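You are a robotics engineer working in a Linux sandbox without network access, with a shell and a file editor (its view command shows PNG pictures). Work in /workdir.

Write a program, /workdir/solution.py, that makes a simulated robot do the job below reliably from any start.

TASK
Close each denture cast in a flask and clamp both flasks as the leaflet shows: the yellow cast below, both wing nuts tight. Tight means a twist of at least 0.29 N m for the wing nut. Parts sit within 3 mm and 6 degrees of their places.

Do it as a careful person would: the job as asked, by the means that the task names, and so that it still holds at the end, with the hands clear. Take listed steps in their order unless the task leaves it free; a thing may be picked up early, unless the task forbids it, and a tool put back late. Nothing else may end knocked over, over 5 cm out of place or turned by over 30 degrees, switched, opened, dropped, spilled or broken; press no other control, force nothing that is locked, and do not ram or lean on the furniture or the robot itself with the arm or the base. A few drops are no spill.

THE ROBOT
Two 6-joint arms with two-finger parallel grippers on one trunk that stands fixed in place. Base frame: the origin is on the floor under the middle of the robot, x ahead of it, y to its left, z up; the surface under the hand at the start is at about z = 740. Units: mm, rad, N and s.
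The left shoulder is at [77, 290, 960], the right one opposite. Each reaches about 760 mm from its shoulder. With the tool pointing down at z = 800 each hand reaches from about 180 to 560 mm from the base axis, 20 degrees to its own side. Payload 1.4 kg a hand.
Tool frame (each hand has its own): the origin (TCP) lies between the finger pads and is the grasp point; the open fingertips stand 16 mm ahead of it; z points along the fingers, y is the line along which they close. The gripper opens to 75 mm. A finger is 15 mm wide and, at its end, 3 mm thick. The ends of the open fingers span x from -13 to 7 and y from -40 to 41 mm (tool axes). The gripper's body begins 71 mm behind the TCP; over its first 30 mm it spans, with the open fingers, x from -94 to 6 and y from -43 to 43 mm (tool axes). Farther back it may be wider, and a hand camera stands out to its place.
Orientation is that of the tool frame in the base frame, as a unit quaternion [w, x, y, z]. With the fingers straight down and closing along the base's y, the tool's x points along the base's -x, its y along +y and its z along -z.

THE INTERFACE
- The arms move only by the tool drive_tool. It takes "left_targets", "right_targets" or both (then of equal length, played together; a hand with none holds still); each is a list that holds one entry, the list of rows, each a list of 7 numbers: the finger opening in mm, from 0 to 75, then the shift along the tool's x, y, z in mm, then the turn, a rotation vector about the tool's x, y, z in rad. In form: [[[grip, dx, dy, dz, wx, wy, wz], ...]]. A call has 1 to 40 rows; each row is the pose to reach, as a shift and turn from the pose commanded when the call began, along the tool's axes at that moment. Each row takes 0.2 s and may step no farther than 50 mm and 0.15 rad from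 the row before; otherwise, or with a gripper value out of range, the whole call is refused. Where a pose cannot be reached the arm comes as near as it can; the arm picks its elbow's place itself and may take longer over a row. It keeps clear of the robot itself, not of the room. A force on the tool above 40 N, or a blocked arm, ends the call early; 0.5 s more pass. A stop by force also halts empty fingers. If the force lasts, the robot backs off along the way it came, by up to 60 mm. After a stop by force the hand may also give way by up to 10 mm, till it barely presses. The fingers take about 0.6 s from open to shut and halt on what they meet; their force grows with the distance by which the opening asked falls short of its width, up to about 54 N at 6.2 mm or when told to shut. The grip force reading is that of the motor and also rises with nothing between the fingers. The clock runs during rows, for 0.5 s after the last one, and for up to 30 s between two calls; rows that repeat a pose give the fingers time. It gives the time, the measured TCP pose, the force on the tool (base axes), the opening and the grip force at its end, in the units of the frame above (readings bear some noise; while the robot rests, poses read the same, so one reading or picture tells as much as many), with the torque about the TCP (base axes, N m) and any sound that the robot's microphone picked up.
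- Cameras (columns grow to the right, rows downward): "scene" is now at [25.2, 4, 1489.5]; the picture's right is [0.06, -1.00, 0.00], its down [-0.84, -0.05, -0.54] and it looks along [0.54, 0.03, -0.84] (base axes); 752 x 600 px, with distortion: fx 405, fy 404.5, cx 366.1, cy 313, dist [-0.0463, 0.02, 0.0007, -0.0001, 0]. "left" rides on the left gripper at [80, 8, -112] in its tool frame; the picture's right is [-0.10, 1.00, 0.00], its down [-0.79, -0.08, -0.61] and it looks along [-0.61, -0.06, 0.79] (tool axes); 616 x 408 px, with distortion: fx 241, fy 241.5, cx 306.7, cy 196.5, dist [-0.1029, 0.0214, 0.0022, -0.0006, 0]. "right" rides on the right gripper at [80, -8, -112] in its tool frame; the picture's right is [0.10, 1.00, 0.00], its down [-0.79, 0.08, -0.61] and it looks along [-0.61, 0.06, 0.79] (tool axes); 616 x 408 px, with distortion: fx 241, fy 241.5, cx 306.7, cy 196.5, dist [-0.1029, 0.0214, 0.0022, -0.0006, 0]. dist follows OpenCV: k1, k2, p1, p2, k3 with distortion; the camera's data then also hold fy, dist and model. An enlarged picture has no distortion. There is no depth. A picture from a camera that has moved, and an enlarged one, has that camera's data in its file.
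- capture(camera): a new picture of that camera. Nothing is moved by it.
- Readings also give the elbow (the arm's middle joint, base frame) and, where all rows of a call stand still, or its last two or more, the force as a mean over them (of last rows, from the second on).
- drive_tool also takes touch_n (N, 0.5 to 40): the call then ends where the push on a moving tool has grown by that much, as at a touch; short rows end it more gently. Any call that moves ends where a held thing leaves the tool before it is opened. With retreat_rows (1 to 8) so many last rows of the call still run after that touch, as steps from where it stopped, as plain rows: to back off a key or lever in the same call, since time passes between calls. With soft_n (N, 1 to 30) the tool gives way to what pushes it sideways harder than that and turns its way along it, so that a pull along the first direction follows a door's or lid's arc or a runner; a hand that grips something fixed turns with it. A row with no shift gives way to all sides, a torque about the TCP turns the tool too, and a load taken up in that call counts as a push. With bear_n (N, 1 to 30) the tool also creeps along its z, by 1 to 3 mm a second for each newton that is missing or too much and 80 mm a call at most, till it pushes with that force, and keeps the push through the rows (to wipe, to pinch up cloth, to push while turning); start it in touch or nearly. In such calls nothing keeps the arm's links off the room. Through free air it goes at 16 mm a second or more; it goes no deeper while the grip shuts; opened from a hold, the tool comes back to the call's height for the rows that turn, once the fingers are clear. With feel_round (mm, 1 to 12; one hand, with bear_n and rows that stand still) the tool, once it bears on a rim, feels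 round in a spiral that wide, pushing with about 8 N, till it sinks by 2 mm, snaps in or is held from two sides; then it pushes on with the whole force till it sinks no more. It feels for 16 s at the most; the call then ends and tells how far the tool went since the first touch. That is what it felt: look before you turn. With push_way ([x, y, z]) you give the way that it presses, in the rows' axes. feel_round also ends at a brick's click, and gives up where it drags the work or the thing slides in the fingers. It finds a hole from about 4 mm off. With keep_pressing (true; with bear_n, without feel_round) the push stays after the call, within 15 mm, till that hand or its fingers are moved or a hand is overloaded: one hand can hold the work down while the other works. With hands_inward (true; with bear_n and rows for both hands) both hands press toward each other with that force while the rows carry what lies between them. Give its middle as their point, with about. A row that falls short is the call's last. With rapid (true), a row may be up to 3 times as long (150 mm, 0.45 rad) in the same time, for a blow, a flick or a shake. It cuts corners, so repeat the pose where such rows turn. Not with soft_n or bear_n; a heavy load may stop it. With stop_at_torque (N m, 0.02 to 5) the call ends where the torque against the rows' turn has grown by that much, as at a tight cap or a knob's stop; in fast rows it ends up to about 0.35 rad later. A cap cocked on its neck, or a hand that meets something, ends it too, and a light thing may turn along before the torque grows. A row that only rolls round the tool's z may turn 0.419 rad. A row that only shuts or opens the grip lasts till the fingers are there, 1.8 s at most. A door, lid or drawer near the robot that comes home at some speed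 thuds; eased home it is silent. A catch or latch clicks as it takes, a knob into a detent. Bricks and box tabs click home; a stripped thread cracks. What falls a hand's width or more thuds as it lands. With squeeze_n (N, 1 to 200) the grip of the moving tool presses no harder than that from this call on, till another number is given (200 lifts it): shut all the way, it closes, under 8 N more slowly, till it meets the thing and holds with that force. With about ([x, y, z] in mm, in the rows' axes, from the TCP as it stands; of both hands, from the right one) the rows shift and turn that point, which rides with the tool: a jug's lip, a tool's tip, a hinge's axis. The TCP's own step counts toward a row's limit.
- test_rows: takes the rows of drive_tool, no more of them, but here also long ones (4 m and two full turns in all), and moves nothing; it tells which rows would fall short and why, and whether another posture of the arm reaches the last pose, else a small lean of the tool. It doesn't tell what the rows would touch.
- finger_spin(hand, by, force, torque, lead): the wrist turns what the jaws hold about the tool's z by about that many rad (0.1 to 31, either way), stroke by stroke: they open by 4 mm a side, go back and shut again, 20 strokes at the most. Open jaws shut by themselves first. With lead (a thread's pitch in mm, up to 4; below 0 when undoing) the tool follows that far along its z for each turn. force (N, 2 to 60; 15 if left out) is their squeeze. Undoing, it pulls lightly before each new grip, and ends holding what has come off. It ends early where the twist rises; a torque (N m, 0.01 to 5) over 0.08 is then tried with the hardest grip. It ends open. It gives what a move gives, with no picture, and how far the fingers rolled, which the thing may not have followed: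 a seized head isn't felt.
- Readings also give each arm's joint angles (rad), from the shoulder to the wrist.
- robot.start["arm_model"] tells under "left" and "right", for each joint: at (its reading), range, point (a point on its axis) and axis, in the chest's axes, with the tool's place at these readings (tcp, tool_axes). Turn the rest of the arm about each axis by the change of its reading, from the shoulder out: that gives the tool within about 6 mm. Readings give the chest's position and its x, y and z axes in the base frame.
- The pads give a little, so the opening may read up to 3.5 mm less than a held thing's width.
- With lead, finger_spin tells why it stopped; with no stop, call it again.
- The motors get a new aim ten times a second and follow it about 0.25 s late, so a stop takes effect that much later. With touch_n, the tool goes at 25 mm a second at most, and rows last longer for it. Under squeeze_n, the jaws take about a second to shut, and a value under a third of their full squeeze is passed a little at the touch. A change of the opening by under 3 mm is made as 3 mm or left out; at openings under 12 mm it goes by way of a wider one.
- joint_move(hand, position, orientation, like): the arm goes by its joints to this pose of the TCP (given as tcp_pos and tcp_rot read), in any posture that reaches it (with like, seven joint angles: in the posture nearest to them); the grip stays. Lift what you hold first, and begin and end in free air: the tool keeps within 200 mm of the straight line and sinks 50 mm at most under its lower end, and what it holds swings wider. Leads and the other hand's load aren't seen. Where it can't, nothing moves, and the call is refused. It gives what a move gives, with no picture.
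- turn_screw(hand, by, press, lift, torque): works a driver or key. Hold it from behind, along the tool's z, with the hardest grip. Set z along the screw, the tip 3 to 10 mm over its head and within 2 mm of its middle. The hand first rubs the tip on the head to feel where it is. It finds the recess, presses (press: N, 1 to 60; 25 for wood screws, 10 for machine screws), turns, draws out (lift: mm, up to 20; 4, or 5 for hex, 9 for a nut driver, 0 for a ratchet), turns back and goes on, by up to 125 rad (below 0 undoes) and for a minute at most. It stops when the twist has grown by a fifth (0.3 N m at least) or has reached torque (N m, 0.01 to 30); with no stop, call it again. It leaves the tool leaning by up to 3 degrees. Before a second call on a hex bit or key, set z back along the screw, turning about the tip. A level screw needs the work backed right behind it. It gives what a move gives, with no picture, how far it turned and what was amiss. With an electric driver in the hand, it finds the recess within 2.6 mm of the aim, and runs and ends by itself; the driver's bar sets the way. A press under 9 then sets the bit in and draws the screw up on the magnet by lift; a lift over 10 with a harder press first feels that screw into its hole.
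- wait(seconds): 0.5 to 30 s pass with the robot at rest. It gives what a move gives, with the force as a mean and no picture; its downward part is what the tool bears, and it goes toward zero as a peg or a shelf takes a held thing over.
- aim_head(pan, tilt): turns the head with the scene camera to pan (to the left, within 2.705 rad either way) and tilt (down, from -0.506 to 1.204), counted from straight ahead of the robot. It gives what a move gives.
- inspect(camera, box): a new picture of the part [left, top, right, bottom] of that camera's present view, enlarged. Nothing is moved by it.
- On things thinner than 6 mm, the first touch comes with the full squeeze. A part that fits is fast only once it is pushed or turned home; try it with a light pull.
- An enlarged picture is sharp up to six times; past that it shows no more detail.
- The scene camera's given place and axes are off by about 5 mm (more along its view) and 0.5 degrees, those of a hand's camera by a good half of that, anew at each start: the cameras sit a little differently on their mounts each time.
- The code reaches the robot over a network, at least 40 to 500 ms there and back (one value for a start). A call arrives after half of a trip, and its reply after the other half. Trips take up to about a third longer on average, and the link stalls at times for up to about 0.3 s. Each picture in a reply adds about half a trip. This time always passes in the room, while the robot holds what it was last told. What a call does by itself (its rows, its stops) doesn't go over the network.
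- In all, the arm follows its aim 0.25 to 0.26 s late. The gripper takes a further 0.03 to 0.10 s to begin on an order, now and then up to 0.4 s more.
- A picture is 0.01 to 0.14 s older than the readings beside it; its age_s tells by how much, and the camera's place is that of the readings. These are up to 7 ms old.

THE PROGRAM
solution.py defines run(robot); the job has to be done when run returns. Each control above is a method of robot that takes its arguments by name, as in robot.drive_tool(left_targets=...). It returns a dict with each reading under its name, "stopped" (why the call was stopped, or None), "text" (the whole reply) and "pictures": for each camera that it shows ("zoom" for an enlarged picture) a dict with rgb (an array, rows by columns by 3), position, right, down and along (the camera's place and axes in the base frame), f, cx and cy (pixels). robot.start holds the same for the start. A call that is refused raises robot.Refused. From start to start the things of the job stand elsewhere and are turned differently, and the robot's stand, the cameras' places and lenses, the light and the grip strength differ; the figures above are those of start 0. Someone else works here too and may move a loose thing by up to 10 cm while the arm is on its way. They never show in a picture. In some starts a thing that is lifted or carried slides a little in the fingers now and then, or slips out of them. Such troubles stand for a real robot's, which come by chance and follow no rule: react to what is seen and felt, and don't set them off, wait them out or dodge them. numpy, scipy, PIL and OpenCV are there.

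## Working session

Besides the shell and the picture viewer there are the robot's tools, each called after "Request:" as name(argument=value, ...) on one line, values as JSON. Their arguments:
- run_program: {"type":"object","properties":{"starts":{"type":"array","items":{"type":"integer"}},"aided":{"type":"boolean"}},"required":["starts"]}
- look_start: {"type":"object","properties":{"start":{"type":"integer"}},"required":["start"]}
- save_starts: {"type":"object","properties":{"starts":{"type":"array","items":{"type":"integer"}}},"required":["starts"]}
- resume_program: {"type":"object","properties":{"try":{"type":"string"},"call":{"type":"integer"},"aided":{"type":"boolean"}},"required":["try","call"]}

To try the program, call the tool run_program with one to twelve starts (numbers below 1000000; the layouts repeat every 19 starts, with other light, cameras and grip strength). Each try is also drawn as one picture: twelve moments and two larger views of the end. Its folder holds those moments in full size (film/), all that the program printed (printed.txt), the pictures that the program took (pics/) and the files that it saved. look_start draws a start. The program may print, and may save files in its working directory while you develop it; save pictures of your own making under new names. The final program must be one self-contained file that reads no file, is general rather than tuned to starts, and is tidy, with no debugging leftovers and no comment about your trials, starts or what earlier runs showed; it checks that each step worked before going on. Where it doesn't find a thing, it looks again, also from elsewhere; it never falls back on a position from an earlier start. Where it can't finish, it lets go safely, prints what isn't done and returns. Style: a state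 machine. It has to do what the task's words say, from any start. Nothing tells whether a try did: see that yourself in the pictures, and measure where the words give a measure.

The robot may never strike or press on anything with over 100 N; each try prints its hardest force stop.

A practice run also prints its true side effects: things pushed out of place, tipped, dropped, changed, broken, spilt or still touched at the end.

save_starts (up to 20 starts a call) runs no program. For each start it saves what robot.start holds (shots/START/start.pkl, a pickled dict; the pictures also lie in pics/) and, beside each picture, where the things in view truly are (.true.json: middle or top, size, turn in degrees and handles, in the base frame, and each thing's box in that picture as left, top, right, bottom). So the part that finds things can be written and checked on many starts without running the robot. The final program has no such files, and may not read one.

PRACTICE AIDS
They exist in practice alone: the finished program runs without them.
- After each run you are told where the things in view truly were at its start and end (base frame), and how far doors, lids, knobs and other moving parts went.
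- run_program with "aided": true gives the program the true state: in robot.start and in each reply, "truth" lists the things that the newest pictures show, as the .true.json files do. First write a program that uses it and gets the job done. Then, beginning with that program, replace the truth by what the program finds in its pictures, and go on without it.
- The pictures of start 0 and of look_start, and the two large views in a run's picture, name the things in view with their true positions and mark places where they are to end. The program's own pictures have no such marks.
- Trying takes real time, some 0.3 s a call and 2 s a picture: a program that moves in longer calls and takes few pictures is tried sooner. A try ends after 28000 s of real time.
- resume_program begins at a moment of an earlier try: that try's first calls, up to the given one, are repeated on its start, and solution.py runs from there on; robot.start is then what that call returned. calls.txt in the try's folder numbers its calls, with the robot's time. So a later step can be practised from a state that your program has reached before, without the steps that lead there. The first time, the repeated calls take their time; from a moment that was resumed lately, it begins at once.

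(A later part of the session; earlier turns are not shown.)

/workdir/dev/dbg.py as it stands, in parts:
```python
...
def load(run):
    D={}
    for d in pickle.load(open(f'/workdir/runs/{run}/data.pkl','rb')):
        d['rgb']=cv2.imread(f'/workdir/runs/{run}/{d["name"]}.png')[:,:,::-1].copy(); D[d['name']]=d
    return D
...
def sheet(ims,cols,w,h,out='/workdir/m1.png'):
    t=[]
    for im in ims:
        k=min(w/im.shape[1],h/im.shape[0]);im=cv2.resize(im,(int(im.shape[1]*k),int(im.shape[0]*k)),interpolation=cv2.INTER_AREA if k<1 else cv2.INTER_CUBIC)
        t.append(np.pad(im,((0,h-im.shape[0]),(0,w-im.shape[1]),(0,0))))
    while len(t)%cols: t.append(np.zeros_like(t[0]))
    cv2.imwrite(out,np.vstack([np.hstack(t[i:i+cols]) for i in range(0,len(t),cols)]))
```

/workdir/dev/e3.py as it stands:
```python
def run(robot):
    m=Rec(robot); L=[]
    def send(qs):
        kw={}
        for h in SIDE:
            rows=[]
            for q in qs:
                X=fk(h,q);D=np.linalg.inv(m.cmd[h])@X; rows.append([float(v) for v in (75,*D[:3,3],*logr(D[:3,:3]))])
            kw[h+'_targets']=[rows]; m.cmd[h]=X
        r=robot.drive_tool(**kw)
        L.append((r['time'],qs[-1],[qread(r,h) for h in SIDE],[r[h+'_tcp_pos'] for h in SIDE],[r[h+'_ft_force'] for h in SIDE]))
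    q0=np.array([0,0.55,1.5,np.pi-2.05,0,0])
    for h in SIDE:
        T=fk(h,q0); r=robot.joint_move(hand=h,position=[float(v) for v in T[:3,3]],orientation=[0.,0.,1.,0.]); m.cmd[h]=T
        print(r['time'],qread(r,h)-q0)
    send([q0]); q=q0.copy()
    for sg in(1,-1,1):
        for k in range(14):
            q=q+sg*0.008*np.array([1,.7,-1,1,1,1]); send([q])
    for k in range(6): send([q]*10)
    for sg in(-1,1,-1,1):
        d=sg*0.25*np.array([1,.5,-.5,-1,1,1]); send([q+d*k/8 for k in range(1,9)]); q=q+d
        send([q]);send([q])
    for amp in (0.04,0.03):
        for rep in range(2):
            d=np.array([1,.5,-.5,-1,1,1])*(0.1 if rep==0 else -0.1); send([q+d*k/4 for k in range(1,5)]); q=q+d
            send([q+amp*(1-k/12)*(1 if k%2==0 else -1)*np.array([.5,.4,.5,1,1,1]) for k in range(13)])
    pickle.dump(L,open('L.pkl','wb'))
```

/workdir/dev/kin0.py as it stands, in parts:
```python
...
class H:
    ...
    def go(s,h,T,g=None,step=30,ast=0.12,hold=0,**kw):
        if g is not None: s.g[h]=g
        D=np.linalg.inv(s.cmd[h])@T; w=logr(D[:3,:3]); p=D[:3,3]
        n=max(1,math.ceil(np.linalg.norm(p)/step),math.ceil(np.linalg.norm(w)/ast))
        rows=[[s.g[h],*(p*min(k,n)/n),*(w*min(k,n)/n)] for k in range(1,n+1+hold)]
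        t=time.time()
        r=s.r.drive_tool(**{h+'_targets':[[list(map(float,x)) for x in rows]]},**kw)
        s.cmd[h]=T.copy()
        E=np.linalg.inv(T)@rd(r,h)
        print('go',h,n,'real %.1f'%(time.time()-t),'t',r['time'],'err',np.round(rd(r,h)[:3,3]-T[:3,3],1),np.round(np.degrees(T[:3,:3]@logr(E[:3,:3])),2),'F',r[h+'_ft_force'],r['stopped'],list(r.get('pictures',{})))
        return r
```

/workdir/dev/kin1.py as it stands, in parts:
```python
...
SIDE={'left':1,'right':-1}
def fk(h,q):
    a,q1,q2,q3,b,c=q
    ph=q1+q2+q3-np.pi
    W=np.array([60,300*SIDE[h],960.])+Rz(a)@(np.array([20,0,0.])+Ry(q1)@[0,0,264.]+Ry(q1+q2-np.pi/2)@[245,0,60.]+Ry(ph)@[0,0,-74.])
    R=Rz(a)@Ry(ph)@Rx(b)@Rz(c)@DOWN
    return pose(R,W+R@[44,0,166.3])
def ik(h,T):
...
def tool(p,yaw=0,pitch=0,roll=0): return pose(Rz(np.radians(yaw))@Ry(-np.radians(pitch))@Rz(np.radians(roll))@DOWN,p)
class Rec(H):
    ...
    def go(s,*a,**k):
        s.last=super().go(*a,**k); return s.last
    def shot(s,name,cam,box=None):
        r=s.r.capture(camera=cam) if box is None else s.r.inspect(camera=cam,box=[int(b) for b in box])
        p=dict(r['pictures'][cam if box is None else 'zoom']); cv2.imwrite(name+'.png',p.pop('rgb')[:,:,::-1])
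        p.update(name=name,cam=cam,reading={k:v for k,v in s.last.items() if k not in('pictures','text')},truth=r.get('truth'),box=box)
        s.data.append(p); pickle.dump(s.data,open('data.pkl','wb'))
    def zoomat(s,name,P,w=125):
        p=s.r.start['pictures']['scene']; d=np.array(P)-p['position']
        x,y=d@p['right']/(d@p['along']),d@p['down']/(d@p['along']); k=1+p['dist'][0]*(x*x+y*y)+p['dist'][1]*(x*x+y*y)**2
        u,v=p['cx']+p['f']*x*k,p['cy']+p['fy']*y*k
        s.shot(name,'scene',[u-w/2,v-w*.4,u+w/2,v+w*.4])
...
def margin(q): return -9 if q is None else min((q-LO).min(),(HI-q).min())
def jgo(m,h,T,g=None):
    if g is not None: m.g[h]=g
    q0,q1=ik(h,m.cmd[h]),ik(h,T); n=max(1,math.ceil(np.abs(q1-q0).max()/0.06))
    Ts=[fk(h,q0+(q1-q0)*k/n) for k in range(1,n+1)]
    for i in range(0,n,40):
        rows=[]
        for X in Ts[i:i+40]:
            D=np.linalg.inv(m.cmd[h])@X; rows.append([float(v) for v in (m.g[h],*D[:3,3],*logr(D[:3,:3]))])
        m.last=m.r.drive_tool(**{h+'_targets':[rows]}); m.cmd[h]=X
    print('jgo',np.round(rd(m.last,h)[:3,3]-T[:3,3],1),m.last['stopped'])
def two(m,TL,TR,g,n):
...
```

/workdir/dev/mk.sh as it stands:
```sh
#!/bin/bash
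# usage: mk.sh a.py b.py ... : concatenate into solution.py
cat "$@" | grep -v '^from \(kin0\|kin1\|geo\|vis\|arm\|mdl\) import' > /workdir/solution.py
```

Request:
run_program(starts=[7,8])

```text
start 7: the program crashed; ended at 88 s after 65 calls; force stops 0; side effects: none; picture: runs/007_start7/film.png
truly, at the start (base frame, mm): flask clamp middle [512.0, -34.0, 838.0], turned -70.0 degrees; flask bottom middle [354.0, 243.0, 753.0], turned -10.0 degrees; yellow denture cast middle [394.0, -383.0, 753.0], turned 165.0 degrees; flask ring middle [461.0, 411.0, 756.0], turned -180.0 degrees; flask lid middle [398.0, -230.0, 745.0], turned -90.0 degrees; flask bottom middle [540.0, 135.0, 753.0], turned 172.0 degrees; blue denture cast middle [534.0, -384.0, 753.0], turned 177.0 degrees; flask ring middle [551.0, 284.0, 756.0], turned 96.0 degrees; flask lid middle [499.0, -250.0, 745.0], turned -90.0 degrees; pressure plate middle [374.0, -83.0, 745.0], turned -91.0 degrees; red yoke middle [627.0, -312.0, 746.0], turned 100.0 degrees; green spring middle [555.0, 412.0, 755.0], turned 171.0 degrees; green spring middle [407.0, 137.0, 755.0], turned -74.0 degrees; wing nut middle [736.0, 247.0, 751.0], turned 52.0 degrees; wing nut middle [710.0, 88.0, 751.0], turned 92.0 degrees
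truly, at the end (base frame, mm): flask clamp middle [512.0, -34.0, 838.0], turned -70.0 degrees; flask bottom middle [354.0, 243.0, 753.0], turned -10.0 degrees; yellow denture cast middle [394.0, -383.0, 753.0], turned 165.0 degrees; flask ring middle [461.0, 411.0, 756.0], turned -180.0 degrees; flask lid middle [398.0, -230.0, 745.0], turned -90.0 degrees; flask bottom middle [540.0, 135.0, 753.0], turned 172.0 degrees; blue denture cast middle [534.0, -384.0, 753.0], turned 177.0 degrees; flask ring middle [551.0, 284.0, 756.0], turned 96.0 degrees; flask lid middle [499.0, -250.0, 745.0], turned -90.0 degrees; pressure plate middle [374.0, -83.0, 745.0], turned -91.0 degrees; red yoke middle [627.0, -312.0, 746.0], turned 100.0 degrees; green spring middle [555.0, 412.0, 755.0], turned 171.0 degrees; green spring middle [407.0, 137.0, 755.0], turned -74.0 degrees; wing nut middle [736.0, 247.0, 751.0], turned 52.0 degrees; wing nut middle [710.0, 88.0, 751.0], turned 92.0 degrees
1.3 [-0.009      -0.014       0.02        0.02240735  0.00220367 -0.049     ]
2.7 [ 0.007      -0.014       0.022       0.02540735  0.00179633  0.045     ]
Traceback (most recent call last):
  File "solution.py", line 109, in run
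    send([q+amp*(1-k/12)*(1 if k%2==0 else -1)*np.array([.5,.4,.5,1,1,1]) for k in range(13)])
    ~~~~^^^^^^^^^^^^^^^^^^^^^^^^^^^^^^^^^^^^^^^^^^^^^^^^^^^^^^^^^^^^^^^^^^^^^^^^^^^^^^^^^^^^^^
  File "solution.py", line 92, in send
    r=robot.drive_tool(**kw)
Refused: row 2 steps farther than a row can; nothing moved

start 8: the program crashed; ended at 67 s after 65 calls; force stops 0; side effects: none; picture: runs/007_start8/film.png
truly, at the start (base frame, mm): flask clamp middle [503.0, -32.0, 838.0], turned -93.0 degrees; flask bottom middle [399.0, 130.0, 753.0], turned -90.0 degrees; yellow denture cast middle [382.0, -403.0, 753.0], turned 140.0 degrees; flask ring middle [405.0, 345.0, 756.0], turned 77.0 degrees; flask lid middle [394.0, -248.0, 745.0], turned -170.0 degrees; flask bottom middle [517.0, 145.0, 753.0], turned 178.0 degrees; blue denture cast middle [596.0, -384.0, 753.0], turned -14.0 degrees; flask ring middle [569.0, 266.0, 756.0], turned 97.0 degrees; flask lid middle [519.0, -254.0, 745.0], turned 85.0 degrees; pressure plate middle [365.0, -75.0, 745.0], turned -99.0 degrees; red yoke middle [630.0, -233.0, 746.0], turned -105.0 degrees; green spring middle [624.0, -22.0, 755.0], turned 103.0 degrees; green spring middle [330.0, 54.0, 755.0], turned 91.0 degrees; wing nut middle [453.0, 247.0, 751.0], turned 8.0 degrees; wing nut middle [667.0, 310.0, 751.0], turned 73.0 degrees
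truly, at the end (base frame, mm): flask clamp middle [503.0, -32.0, 838.0], turned -93.0 degrees; flask bottom middle [399.0, 130.0, 753.0], turned -90.0 degrees; yellow denture cast middle [382.0, -403.0, 753.0], turned 140.0 degrees; flask ring middle [405.0, 345.0, 756.0], turned 77.0 degrees; flask lid middle [394.0, -248.0, 745.0], turned -170.0 degrees; flask bottom middle [517.0, 145.0, 753.0], turned 178.0 degrees; blue denture cast middle [596.0, -384.0, 753.0], turned -14.0 degrees; flask ring middle [569.0, 266.0, 756.0], turned 97.0 degrees; flask lid middle [519.0, -254.0, 745.0], turned 85.0 degrees; pressure plate middle [365.0, -75.0, 745.0], turned -99.0 degrees; red yoke middle [630.0, -233.0, 746.0], turned -105.0 degrees; green spring middle [624.0, -22.0, 755.0], turned 103.0 degrees; green spring middle [330.0, 54.0, 755.0], turned 91.0 degrees; wing nut middle [453.0, 247.0, 751.0], turned 8.0 degrees; wing nut middle [667.0, 310.0, 751.0], turned 73.0 degrees; leaflet middle [797.0, -1.0, 873.0], turned -95.0 degrees
1.1 [-0.01       -0.014       0.022       0.01640735  0.00720367 -0.045     ]
2.3 [ 0.009      -0.016       0.024       0.01640735 -0.00320367  0.051     ]
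Traceback (most recent call last):
  File "solution.py", line 109, in run
    send([q+amp*(1-k/12)*(1 if k%2==0 else -1)*np.array([.5,.4,.5,1,1,1]) for k in range(13)])
    ~~~~^^^^^^^^^^^^^^^^^^^^^^^^^^^^^^^^^^^^^^^^^^^^^^^^^^^^^^^^^^^^^^^^^^^^^^^^^^^^^^^^^^^^^^
  File "solution.py", line 92, in send
    r=robot.drive_tool(**kw)
Refused: row 2 steps farther than a row can; nothing moved
```

```bash
cd /workdir/dev; sed -i 's/for amp in (0.04,0.03):/for amp in (0.05,0.03):/; s/np.array(\[.5,.4,.5,1,1,1\]) for k in range(13)/np.array([.3,.3,-.5,.7,.4,1]) for k in range(13)/' e3.py; ./mk.sh kin0.py kin1.py e3.py
```

```text
(no output)
```

Request:
run_program(starts=[8], aided=true)

```text
start 8: the program ran to its end; ended at 84 s after 71 calls; force stops 0; side effects: none; picture: runs/008_start8/film.png
truly, at the start (base frame, mm): flask clamp middle [503.0, -32.0, 838.0], turned -93.0 degrees; flask bottom middle [399.0, 130.0, 753.0], turned -90.0 degrees; yellow denture cast middle [382.0, -403.0, 753.0], turned 140.0 degrees; flask ring middle [405.0, 345.0, 756.0], turned 77.0 degrees; flask lid middle [394.0, -248.0, 745.0], turned -170.0 degrees; flask bottom middle [517.0, 145.0, 753.0], turned 178.0 degrees; blue denture cast middle [596.0, -384.0, 753.0], turned -14.0 degrees; flask ring middle [569.0, 266.0, 756.0], turned 97.0 degrees; flask lid middle [519.0, -254.0, 745.0], turned 85.0 degrees; pressure plate middle [365.0, -75.0, 745.0], turned -99.0 degrees; red yoke middle [630.0, -233.0, 746.0], turned -105.0 degrees; green spring middle [624.0, -22.0, 755.0], turned 103.0 degrees; green spring middle [330.0, 54.0, 755.0], turned 91.0 degrees; wing nut middle [453.0, 247.0, 751.0], turned 8.0 degrees; wing nut middle [667.0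, 310.0, 751.0], turned 73.0 degrees
truly, at the end (base frame, mm): flask clamp middle [503.0, -32.0, 838.0], turned -93.0 degrees; flask bottom middle [399.0, 130.0, 753.0], turned -90.0 degrees; yellow denture cast middle [382.0, -403.0, 753.0], turned 140.0 degrees; flask ring middle [405.0, 345.0, 756.0], turned 77.0 degrees; flask lid middle [394.0, -248.0, 745.0], turned -170.0 degrees; flask bottom middle [517.0, 145.0, 753.0], turned 178.0 degrees; blue denture cast middle [596.0, -384.0, 753.0], turned -14.0 degrees; flask ring middle [569.0, 266.0, 756.0], turned 97.0 degrees; flask lid middle [519.0, -254.0, 745.0], turned 85.0 degrees; pressure plate middle [365.0, -75.0, 745.0], turned -99.0 degrees; red yoke middle [630.0, -233.0, 746.0], turned -105.0 degrees; green spring middle [624.0, -22.0, 755.0], turned 103.0 degrees; green spring middle [330.0, 54.0, 755.0], turned 91.0 degrees; wing nut middle [453.0, 247.0, 751.0], turned 8.0 degrees; wing nut middle [667.0, 310.0, 751.0], turned 73.0 degrees; leaflet middle [797.0, -1.0, 873.0], turned -95.0 degrees
1.1 [-0.01       -0.014       0.022       0.01640735  0.00720367 -0.045     ]
2.3 [ 0.009      -0.016       0.024       0.01640735 -0.00320367  0.051     ]
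```

```bash
cd /workdir/dev; python3 - <<'E'
import pickle,numpy as np,glob
np.set_printoptions(linewidth=200,suppress=True)
L=pickle.load(open(sorted(glob.glob('../runs/*_start8/L.pkl'))[-1],'rb'))
for i,(t,q,qr,p,F) in enumerate(L):
    if i<43 and i%2 and not 13<i<22: continue
    print(i,t,np.round(1000*(q-L[0][1])).astype(int),np.round(1000*(qr[0]-q)).astype(int),np.round(1000*(qr[1]-q)).astype(int))
E
```

```text
0 3.0 [0 0 0 0 0 0] [ -9 -14  17  15   7 -10] [  3 -16  17  16  -2  16]
2 4.7 [ 16  11 -16  16  16  16] [ -9 -25  29  -1  -7 -19] [ -7 -25  20   2 -16   1]
4 6.2 [ 32  22 -32  32  32  32] [ -4 -20  19 -12 -20 -18] [ -6 -29  24 -12 -20 -15]
6 7.7 [ 48  34 -48  48  48  48] [ -8 -22  19 -19 -19 -15] [ -8 -31  23 -21 -20 -17]
8 9.2 [ 64  45 -64  64  64  64] [ -6 -21  18 -18 -21 -19] [-10 -30  23 -18 -20 -13]
10 10.7 [ 80  56 -80  80  80  80] [-10 -27  29 -25 -19 -14] [ -5 -27  20 -17 -24 -17]
12 12.2 [ 96  67 -96  96  96  96] [ -7 -25  22 -19 -21 -17] [ -5 -27  22 -17 -21 -17]
14 13.9 [ 112   78 -112  112  112  112] [ -7 -29  22 -21 -21 -18] [ -7 -26  20 -17 -19 -14]
15 14.8 [ 104   73 -104  104  104  104] [ -1 -21  12 -11 -10  -6] [ -1 -21  12  -9 -11  -6]
16 15.6 [ 96  67 -96  96  96  96] [  3 -15   4  -5  -2   0] [  3 -15   4  -1  -3   0]
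17 16.4 [ 88  62 -88  88  88  88] [ 11 -10  -4   2   4   8] [ 10 -12  -4   3   3   8]
18 17.1 [ 80  56 -80  80  80  80] [ 9 -4 -6  8 11 14] [  9  -6 -10  10   9  11]
19 17.9 [ 72  50 -72  72  72  72] [  7   2 -14  16  17  17] [  8   0 -18  18  15  14]
20 18.6 [ 64  45 -64  64  64  64] [ 11   7 -19  22  20  16] [ 11   5 -19  20  18  13]
21 19.4 [ 56  39 -56  56  56  56] [ 12  11 -16  21  21  16] [  9  10 -16  18  19  14]
22 20.2 [ 48  34 -48  48  48  48] [ 10  16 -14  21  20  15] [  8  15 -21  19  20  15]
24 21.9 [ 32  22 -32  32  32  32] [  8  28 -12  19  20  17] [  8  27 -21  21  21  17]
26 23.4 [ 16  11 -16  16  16  16] [  8  32 -14  16  22  19] [  5  36 -21  21  23  17]
28 24.9 [0 0 0 0 0 0] [  5  33 -11  15  22  16] [  7  36 -20  20  23  16]
30 26.4 [ 16  11 -16  16  16  16] [-6 22  5  0  6  0] [-4 27  0  6  9  0]
32 28.1 [ 32  22 -32  32  32  32] [ -9  11  21 -14  -6 -15] [ -8  16  14  -7  -4 -15]
34 29.7 [ 48  34 -48  48  48  48] [ -6  -1  25 -23 -20 -17] [ -3   4  16 -14 -18 -20]
36 31.3 [ 64  45 -64  64  64  64] [ -6 -12  27 -20 -21 -15] [ -1  -5  18 -15 -25 -22]
38 32.8 [ 80  56 -80  80  80  80] [ -8 -21  23 -22 -21 -19] [ -5 -16  20 -17 -24 -17]
40 34.3 [ 96  67 -96  96  96  96] [ -3 -25  22 -20 -23 -17] [ -3 -25  17 -17 -21 -17]
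42 35.8 [ 112   78 -112  112  112  112] [ -9 -22  15 -15 -18 -18] [ -7 -26  20 -17 -21 -14]
43 38.4 [ 112   78 -112  112  112  112] [ -9 -22  13 -12 -16 -16] [ -7 -24  19 -17 -19 -13]
44 40.9 [ 112   78 -112  112  112  112] [ -7 -21  13 -12 -16 -16] [ -7 -24  19 -17 -19 -13]
45 43.5 [ 112   78 -112  112  112  112] [ -7 -21  12 -12 -16 -16] [ -7 -24  17 -17 -19 -13]
46 46.1 [ 112   78 -112  112  112  112] [ -7 -21  10 -12 -16 -16] [ -7 -22  15 -17 -18 -13]
47 48.6 [ 112   78 -112  112  112  112] [ -7 -21  10 -12 -16 -16] [ -6 -22  15 -17 -18 -13]
48 51.2 [ 112   78 -112  112  112  112] [ -6 -19  10 -12 -16 -16] [ -6 -22  13 -17 -18 -13]
49 53.4 [-138  -47   13  362 -138 -138] [  4  35 -24 -19  26  26] [  7  42 -26 -16  28  19]
50 54.2 [-138  -47   13  362 -138 -138] [  4  33 -22 -14  17  14] [  7  40 -24 -11  23  12]
51 55.0 [-138  -47   13  362 -138 -138] [  4  33 -22 -14  17  12] [  7  40 -24 -11  23  12]
52 57.1 [ 112   78 -112  112  112  112] [ -6 -14  17  16 -25 -23] [ -6 -21  12  25 -25 -19]
53 57.9 [ 112   78 -112  112  112  112] [ -6 -14  15  12 -21 -18] [ -6 -21  12  19 -21 -14]
54 58.6 [ 112   78 -112  112  112  112] [ -6 -14  15  12 -20 -18] [ -6 -21  12  19 -21 -14]
55 60.8 [-138  -47   13  362 -138 -138] [ 11  33 -12 -28  28  19] [  5  40 -19 -23  27  25]
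56 61.6 [-138  -47   13  362 -138 -138] [ 11  31 -12 -26  23  14] [  5  38 -16 -19  20  14]
57 62.3 [-138  -47   13  362 -138 -138] [ 11  31 -12 -26  23  14] [  5  38 -16 -19  20  12]
58 64.5 [ 112   78 -112  112  112  112] [ -4 -17  15  21 -27 -21] [ -6 -24  22  21 -23 -21]
59 65.2 [ 112   78 -112  112  112  112] [ -4 -17  13  18 -21 -16] [ -6 -24  22  14 -18 -14]
60 66.0 [ 112   78 -112  112  112  112] [ -4 -17  13  16 -21 -16] [ -6 -24  22  14 -18 -14]
61 67.3 [ 212  128 -162   12  212  212] [-10 -27  23  20 -22 -18] [ -4 -27  23  22 -23 -18]
62 70.5 [ 212  128 -162   12  212  212] [ -1 -15   2   4 -11  -1] [  1 -17   8   8 -13   1]
63 72.0 [ 112   78 -112  112  112  112] [  7  33  -9 -19  20  15] [  8  30 -21 -14  24  15]
64 75.1 [ 112   78 -112  112  112  112] [ 5 30 -4 -7 15  1] [ 7 26 -7  0 17  0]
65 76.6 [ 212  128 -162   12  212  212] [ -4 -18  32  11 -24 -24] [  1 -20  20  17 -27 -24]
66 79.8 [ 212  128 -162   12  212  212] [ -4 -18  13  10 -15  -6] [ -1 -18  15   8 -16  -4]
67 81.1 [ 112   78 -112  112  112  112] [  8  30 -13 -21  22  19] [  3  28 -16 -21  23  21]
68 84.3 [ 112   78 -112  112  112  112] [  8  28  -6 -12  15   3] [  5  26  -4 -12  17   8]
```

```bash
cd /workdir/dev; cat > e4.py <<'E'
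def run(robot):
    m=Rec(robot); rng=np.random.default_rng(int(abs(robot.start['left_tcp_pos'][0])*10))
    home={h:fk(h,np.array([0.75*SIDE[h],0.0,1.65,1.49,0,0])) for h in SIDE}
    for h in SIDE: jgo(m,h,home[h],75)
    m.shot('scene','scene'); th=m.data[-1]['truth']; th=th['things'] if isinstance(th,dict) else th
    cl=[t for t in th if 'clamp' in t['name']][0]['centre']
    for i,t in enumerate(th):
        c=list(t['centre'])
        if 'leaflet' in t['name']: continue
        m.zoomat('s_%s%d'%(t['name'].replace(' ','_'),i),c if 'clamp' not in t['name'] else [c[0],c[1],810],125 if 'clamp' not in t['name'] else 160)
    for h in SIDE:
        m.shot('f75_'+h,h,[215,130,400,253]); m.go(h,home[h],g=0,hold=2); m.shot('f0_'+h,h,[215,130,400,253]); m.go(h,home[h],g=75,hold=2)
        for i,t in enumerate(th):
            c=np.array(t['centre']); base=np.array([60,300*SIDE[h]]); d=c[:2]-base; az=np.degrees(math.atan2(d[1],d[0]))
            if 'leaflet' in t['name'] or np.linalg.norm(d)>640 or SIDE[h]*c[1]<-80: continue
            isc='clamp' in t['name']
            if not isc and np.linalg.norm(c[:2]-cl[:2])<175: continue
            if not isc and SIDE[h]*(c[1]-cl[1])<0 and c[0]>cl[0]-100: continue
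            for rep in range(2):
                for tr in range(300):
                    pitch=rng.uniform(0,5+tr/5); roll=rng.uniform(-1,1)*(100 if pitch<15 else 30)*(0.3 if isc else 1)
                    T=tool([0,0,0],az+rng.uniform(-10,10),pitch,roll); look=T[:3,:3]@np.array([-.5,0,.866])
                    cam=np.array([c[0],c[1],800 if isc else 750])-look*(300 if isc else rng.uniform(185,215)); T[:3,3]=cam-T[:3,:3]@[80,0,-112]
                    if margin(ik(h,T))>0.06 and T[2,3]>812 and cam[2]>830: break
                else: continue
                hi=fk(h,np.array([ik(h,T)[0],0.1,1.7,1.0,0,0]))
                if rep==0: jgo(m,h,hi)
                jgo(m,h,T); m.last=robot.wait(seconds=0.5)
                n='h_%s_%s%d_%d'%(h,t['name'].replace(' ','_'),i,rep)
                m.shot(n,h); m.shot(n+'_z',h,[190,70,426,226] if not isc else [130,30,490,268])
            jgo(m,h,hi)
        jgo(m,h,home[h])
E
./mk.sh kin0.py kin1.py e4.py; sed -i "s/^    print('jgo'/    if m.last['stopped']: print('jgo'/; s/^        print('go'/        if r['stopped']: print('go'/" ../solution.py
```

```text
(no output)
```

Request:
run_program(starts=[1,4,9], aided=true)

```text
start 1: the program ran to its end; ended at 206 s after 138 calls; force stops 0; side effects: none; picture: runs/009_start1/film.png
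truly, at the start (base frame, mm): flask clamp middle [468.0, 33.0, 838.0], turned -97.0 degrees; flask bottom middle [387.0, 243.0, 753.0], turned 5.0 degrees; yellow denture cast middle [320.0, -372.0, 753.0], turned 60.0 degrees; flask ring middle [348.0, 399.0, 756.0], turned 8.0 degrees; flask lid middle [295.0, -189.0, 745.0], turned -33.0 degrees; flask bottom middle [627.0, 468.0, 753.0], turned 67.0 degrees; blue denture cast middle [477.0, -353.0, 753.0], turned 115.0 degrees; flask ring middle [513.0, 285.0, 756.0], turned 12.0 degrees; flask lid middle [479.0, -137.0, 745.0], turned 79.0 degrees; pressure plate middle [310.0, 9.0, 745.0], turned -90.0 degrees; red yoke middle [598.0, -134.0, 746.0], turned -82.0 degrees; green spring middle [578.0, 165.0, 755.0], turned 145.0 degrees; green spring middle [599.0, 106.0, 755.0], turned -172.0 degrees; wing nut middle [498.0, 181.0, 751.0], turned -112.0 degrees; wing nut middle [468.0, 414.0, 751.0], turned 41.0 degrees
truly, at the end (base frame, mm): flask clamp middle [468.0, 33.0, 838.0], turned -97.0 degrees; flask bottom middle [387.0, 243.0, 753.0], turned 5.0 degrees; yellow denture cast middle [320.0, -372.0, 753.0], turned 60.0 degrees; flask ring middle [348.0, 399.0, 756.0], turned 8.0 degrees; flask lid middle [295.0, -189.0, 745.0], turned -33.0 degrees; flask bottom middle [611.0, 430.0, 753.0], turned 65.0 degrees; blue denture cast middle [477.0, -353.0, 753.0], turned 115.0 degrees; flask ring middle [513.0, 285.0, 756.0], turned 12.0 degrees; flask lid middle [479.0, -137.0, 745.0], turned 79.0 degrees; pressure plate middle [310.0, 9.0, 745.0], turned -90.0 degrees; red yoke middle [598.0, -134.0, 746.0], turned -82.0 degrees; green spring middle [578.0, 165.0, 755.0], turned 145.0 degrees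; green spring middle [599.0, 106.0, 755.0], turned -172.0 degrees; wing nut middle [498.0, 181.0, 751.0], turned -112.0 degrees; wing nut middle [468.0, 414.0, 751.0], turned 41.0 degrees

start 4: the program ran to its end; ended at 239 s after 159 calls; force stops 0; side effects: none; picture: runs/009_start4/film.png
truly, at the start (base frame, mm): flask clamp middle [481.0, -187.0, 838.0], turned 15.0 degrees; flask bottom middle [351.0, 29.0, 753.0], turned -91.0 degrees; yellow denture cast middle [321.0, -511.0, 753.0], turned 9.0 degrees; flask ring middle [323.0, 194.0, 756.0], turned -15.0 degrees; flask lid middle [352.0, -397.0, 745.0], turned -104.0 degrees; flask bottom middle [519.0, 31.0, 753.0], turned -157.0 degrees; blue denture cast middle [506.0, -518.0, 753.0], turned 105.0 degrees; flask ring middle [466.0, 181.0, 756.0], turned -15.0 degrees; flask lid middle [493.0, -363.0, 745.0], turned 173.0 degrees; pressure plate middle [323.0, -199.0, 745.0], turned -76.0 degrees; red yoke middle [611.0, -382.0, 746.0], turned -69.0 degrees; green spring middle [561.0, 216.0, 755.0], turned -80.0 degrees; green spring middle [442.0, -54.0, 755.0], turned -177.0 degrees; wing nut middle [624.0, -35.0, 751.0], turned -118.0 degrees; wing nut middle [618.0, 230.0, 751.0], turned -40.0 degrees
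truly, at the end (base frame, mm): flask clamp middle [481.0, -187.0, 838.0], turned 15.0 degrees; flask bottom middle [351.0, 29.0, 753.0], turned -91.0 degrees; yellow denture cast middle [321.0, -511.0, 753.0], turned 9.0 degrees; flask ring middle [323.0, 194.0, 756.0], turned -15.0 degrees; flask lid middle [352.0, -397.0, 745.0], turned -104.0 degrees; flask bottom middle [519.0, 31.0, 753.0], turned -157.0 degrees; blue denture cast middle [506.0, -518.0, 753.0], turned 105.0 degrees; flask ring middle [466.0, 181.0, 756.0], turned -15.0 degrees; flask lid middle [493.0, -363.0, 745.0], turned 173.0 degrees; pressure plate middle [323.0, -199.0, 745.0], turned -76.0 degrees; red yoke middle [611.0, -382.0, 746.0], turned -69.0 degrees; green spring middle [561.0, 216.0, 755.0], turned -80.0 degrees; green spring middle [442.0, -54.0, 755.0], turned -177.0 degrees; wing nut middle [624.0, -35.0, 751.0], turned -118.0 degrees; wing nut middle [618.0, 230.0, 751.0], turned -40.0 degrees

start 9: the program ran to its end; ended at 394 s after 199 calls; force stops 0; side effects: none; picture: runs/009_start9/film.png
truly, at the start (base frame, mm): flask clamp middle [512.0, -38.0, 838.0], turned 104.0 degrees; flask bottom middle [300.0, 154.0, 753.0], turned -114.0 degrees; yellow denture cast middle [452.0, -445.0, 753.0], turned -47.0 degrees; flask ring middle [313.0, 379.0, 756.0], turned -145.0 degrees; flask lid middle [289.0, -186.0, 745.0], turned -157.0 degrees; flask bottom middle [462.0, 154.0, 753.0], turned 87.0 degrees; blue denture cast middle [322.0, -392.0, 753.0], turned -30.0 degrees; flask ring middle [499.0, 283.0, 756.0], turned 106.0 degrees; flask lid middle [438.0, -238.0, 745.0], turned 70.0 degrees; pressure plate middle [333.0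, 27.0, 745.0], turned 6.0 degrees; red yoke middle [584.0, -299.0, 746.0], turned 42.0 degrees; green spring middle [400.0, 241.0, 755.0], turned 32.0 degrees; green spring middle [631.0, 314.0, 755.0], turned -82.0 degrees; wing nut middle [431.0, 389.0, 751.0], turned 126.0 degrees; wing nut middle [471.0, 458.0, 751.0], turned -10.0 degrees
truly, at the end (base frame, mm): flask clamp middle [512.0, -38.0, 838.0], turned 104.0 degrees; flask bottom middle [300.0, 154.0, 753.0], turned -114.0 degrees; yellow denture cast middle [452.0, -445.0, 753.0], turned -47.0 degrees; flask ring middle [313.0, 379.0, 756.0], turned -145.0 degrees; flask lid middle [289.0, -186.0, 745.0], turned -157.0 degrees; flask bottom middle [462.0, 154.0, 753.0], turned 87.0 degrees; blue denture cast middle [322.0, -392.0, 753.0], turned -30.0 degrees; flask ring middle [499.0, 283.0, 756.0], turned 106.0 degrees; flask lid middle [438.0, -238.0, 745.0], turned 70.0 degrees; pressure plate middle [333.0, 27.0, 745.0], turned 6.0 degrees; red yoke middle [584.0, -299.0, 746.0], turned 42.0 degrees; green spring middle [400.0, 241.0, 755.0], turned 32.0 degrees; green spring middle [631.0, 314.0, 755.0], turned -82.0 degrees; wing nut middle [431.0, 389.0, 751.0], turned 126.0 degrees; wing nut middle [471.0, 458.0, 751.0], turned -10.0 degrees
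```

```bash
cd /workdir/dev; python3 - <<'E'
import glob,cv2,numpy as np
from dbg import sheet
ims=[]
for f in sorted(glob.glob('../runs/009_*/*cast*_z.png')+glob.glob('../runs/009_*/s_*cast*.png')):
    im=cv2.imread(f);m=((im[...,2].astype(int)-im[...,1]>70)&(im[...,0]>im[...,1])).astype(np.uint8)
    n,l,st,c=cv2.connectedComponentsWithStats(cv2.dilate(m,np.ones((15,15))));i=1+np.argmin([np.hypot(*(c[k]-np.array(im.shape[1::-1])/2))+1e3*(st[k,4]<3000) for k in range(1,n)])
    x,y,w,h=st[i,:4];ims.append(im[max(y-35,0):y+h+35,max(x-35,0):x+w+35])
sheet(ims[:15],5,390,340)
E
```

```text
(no output)
```

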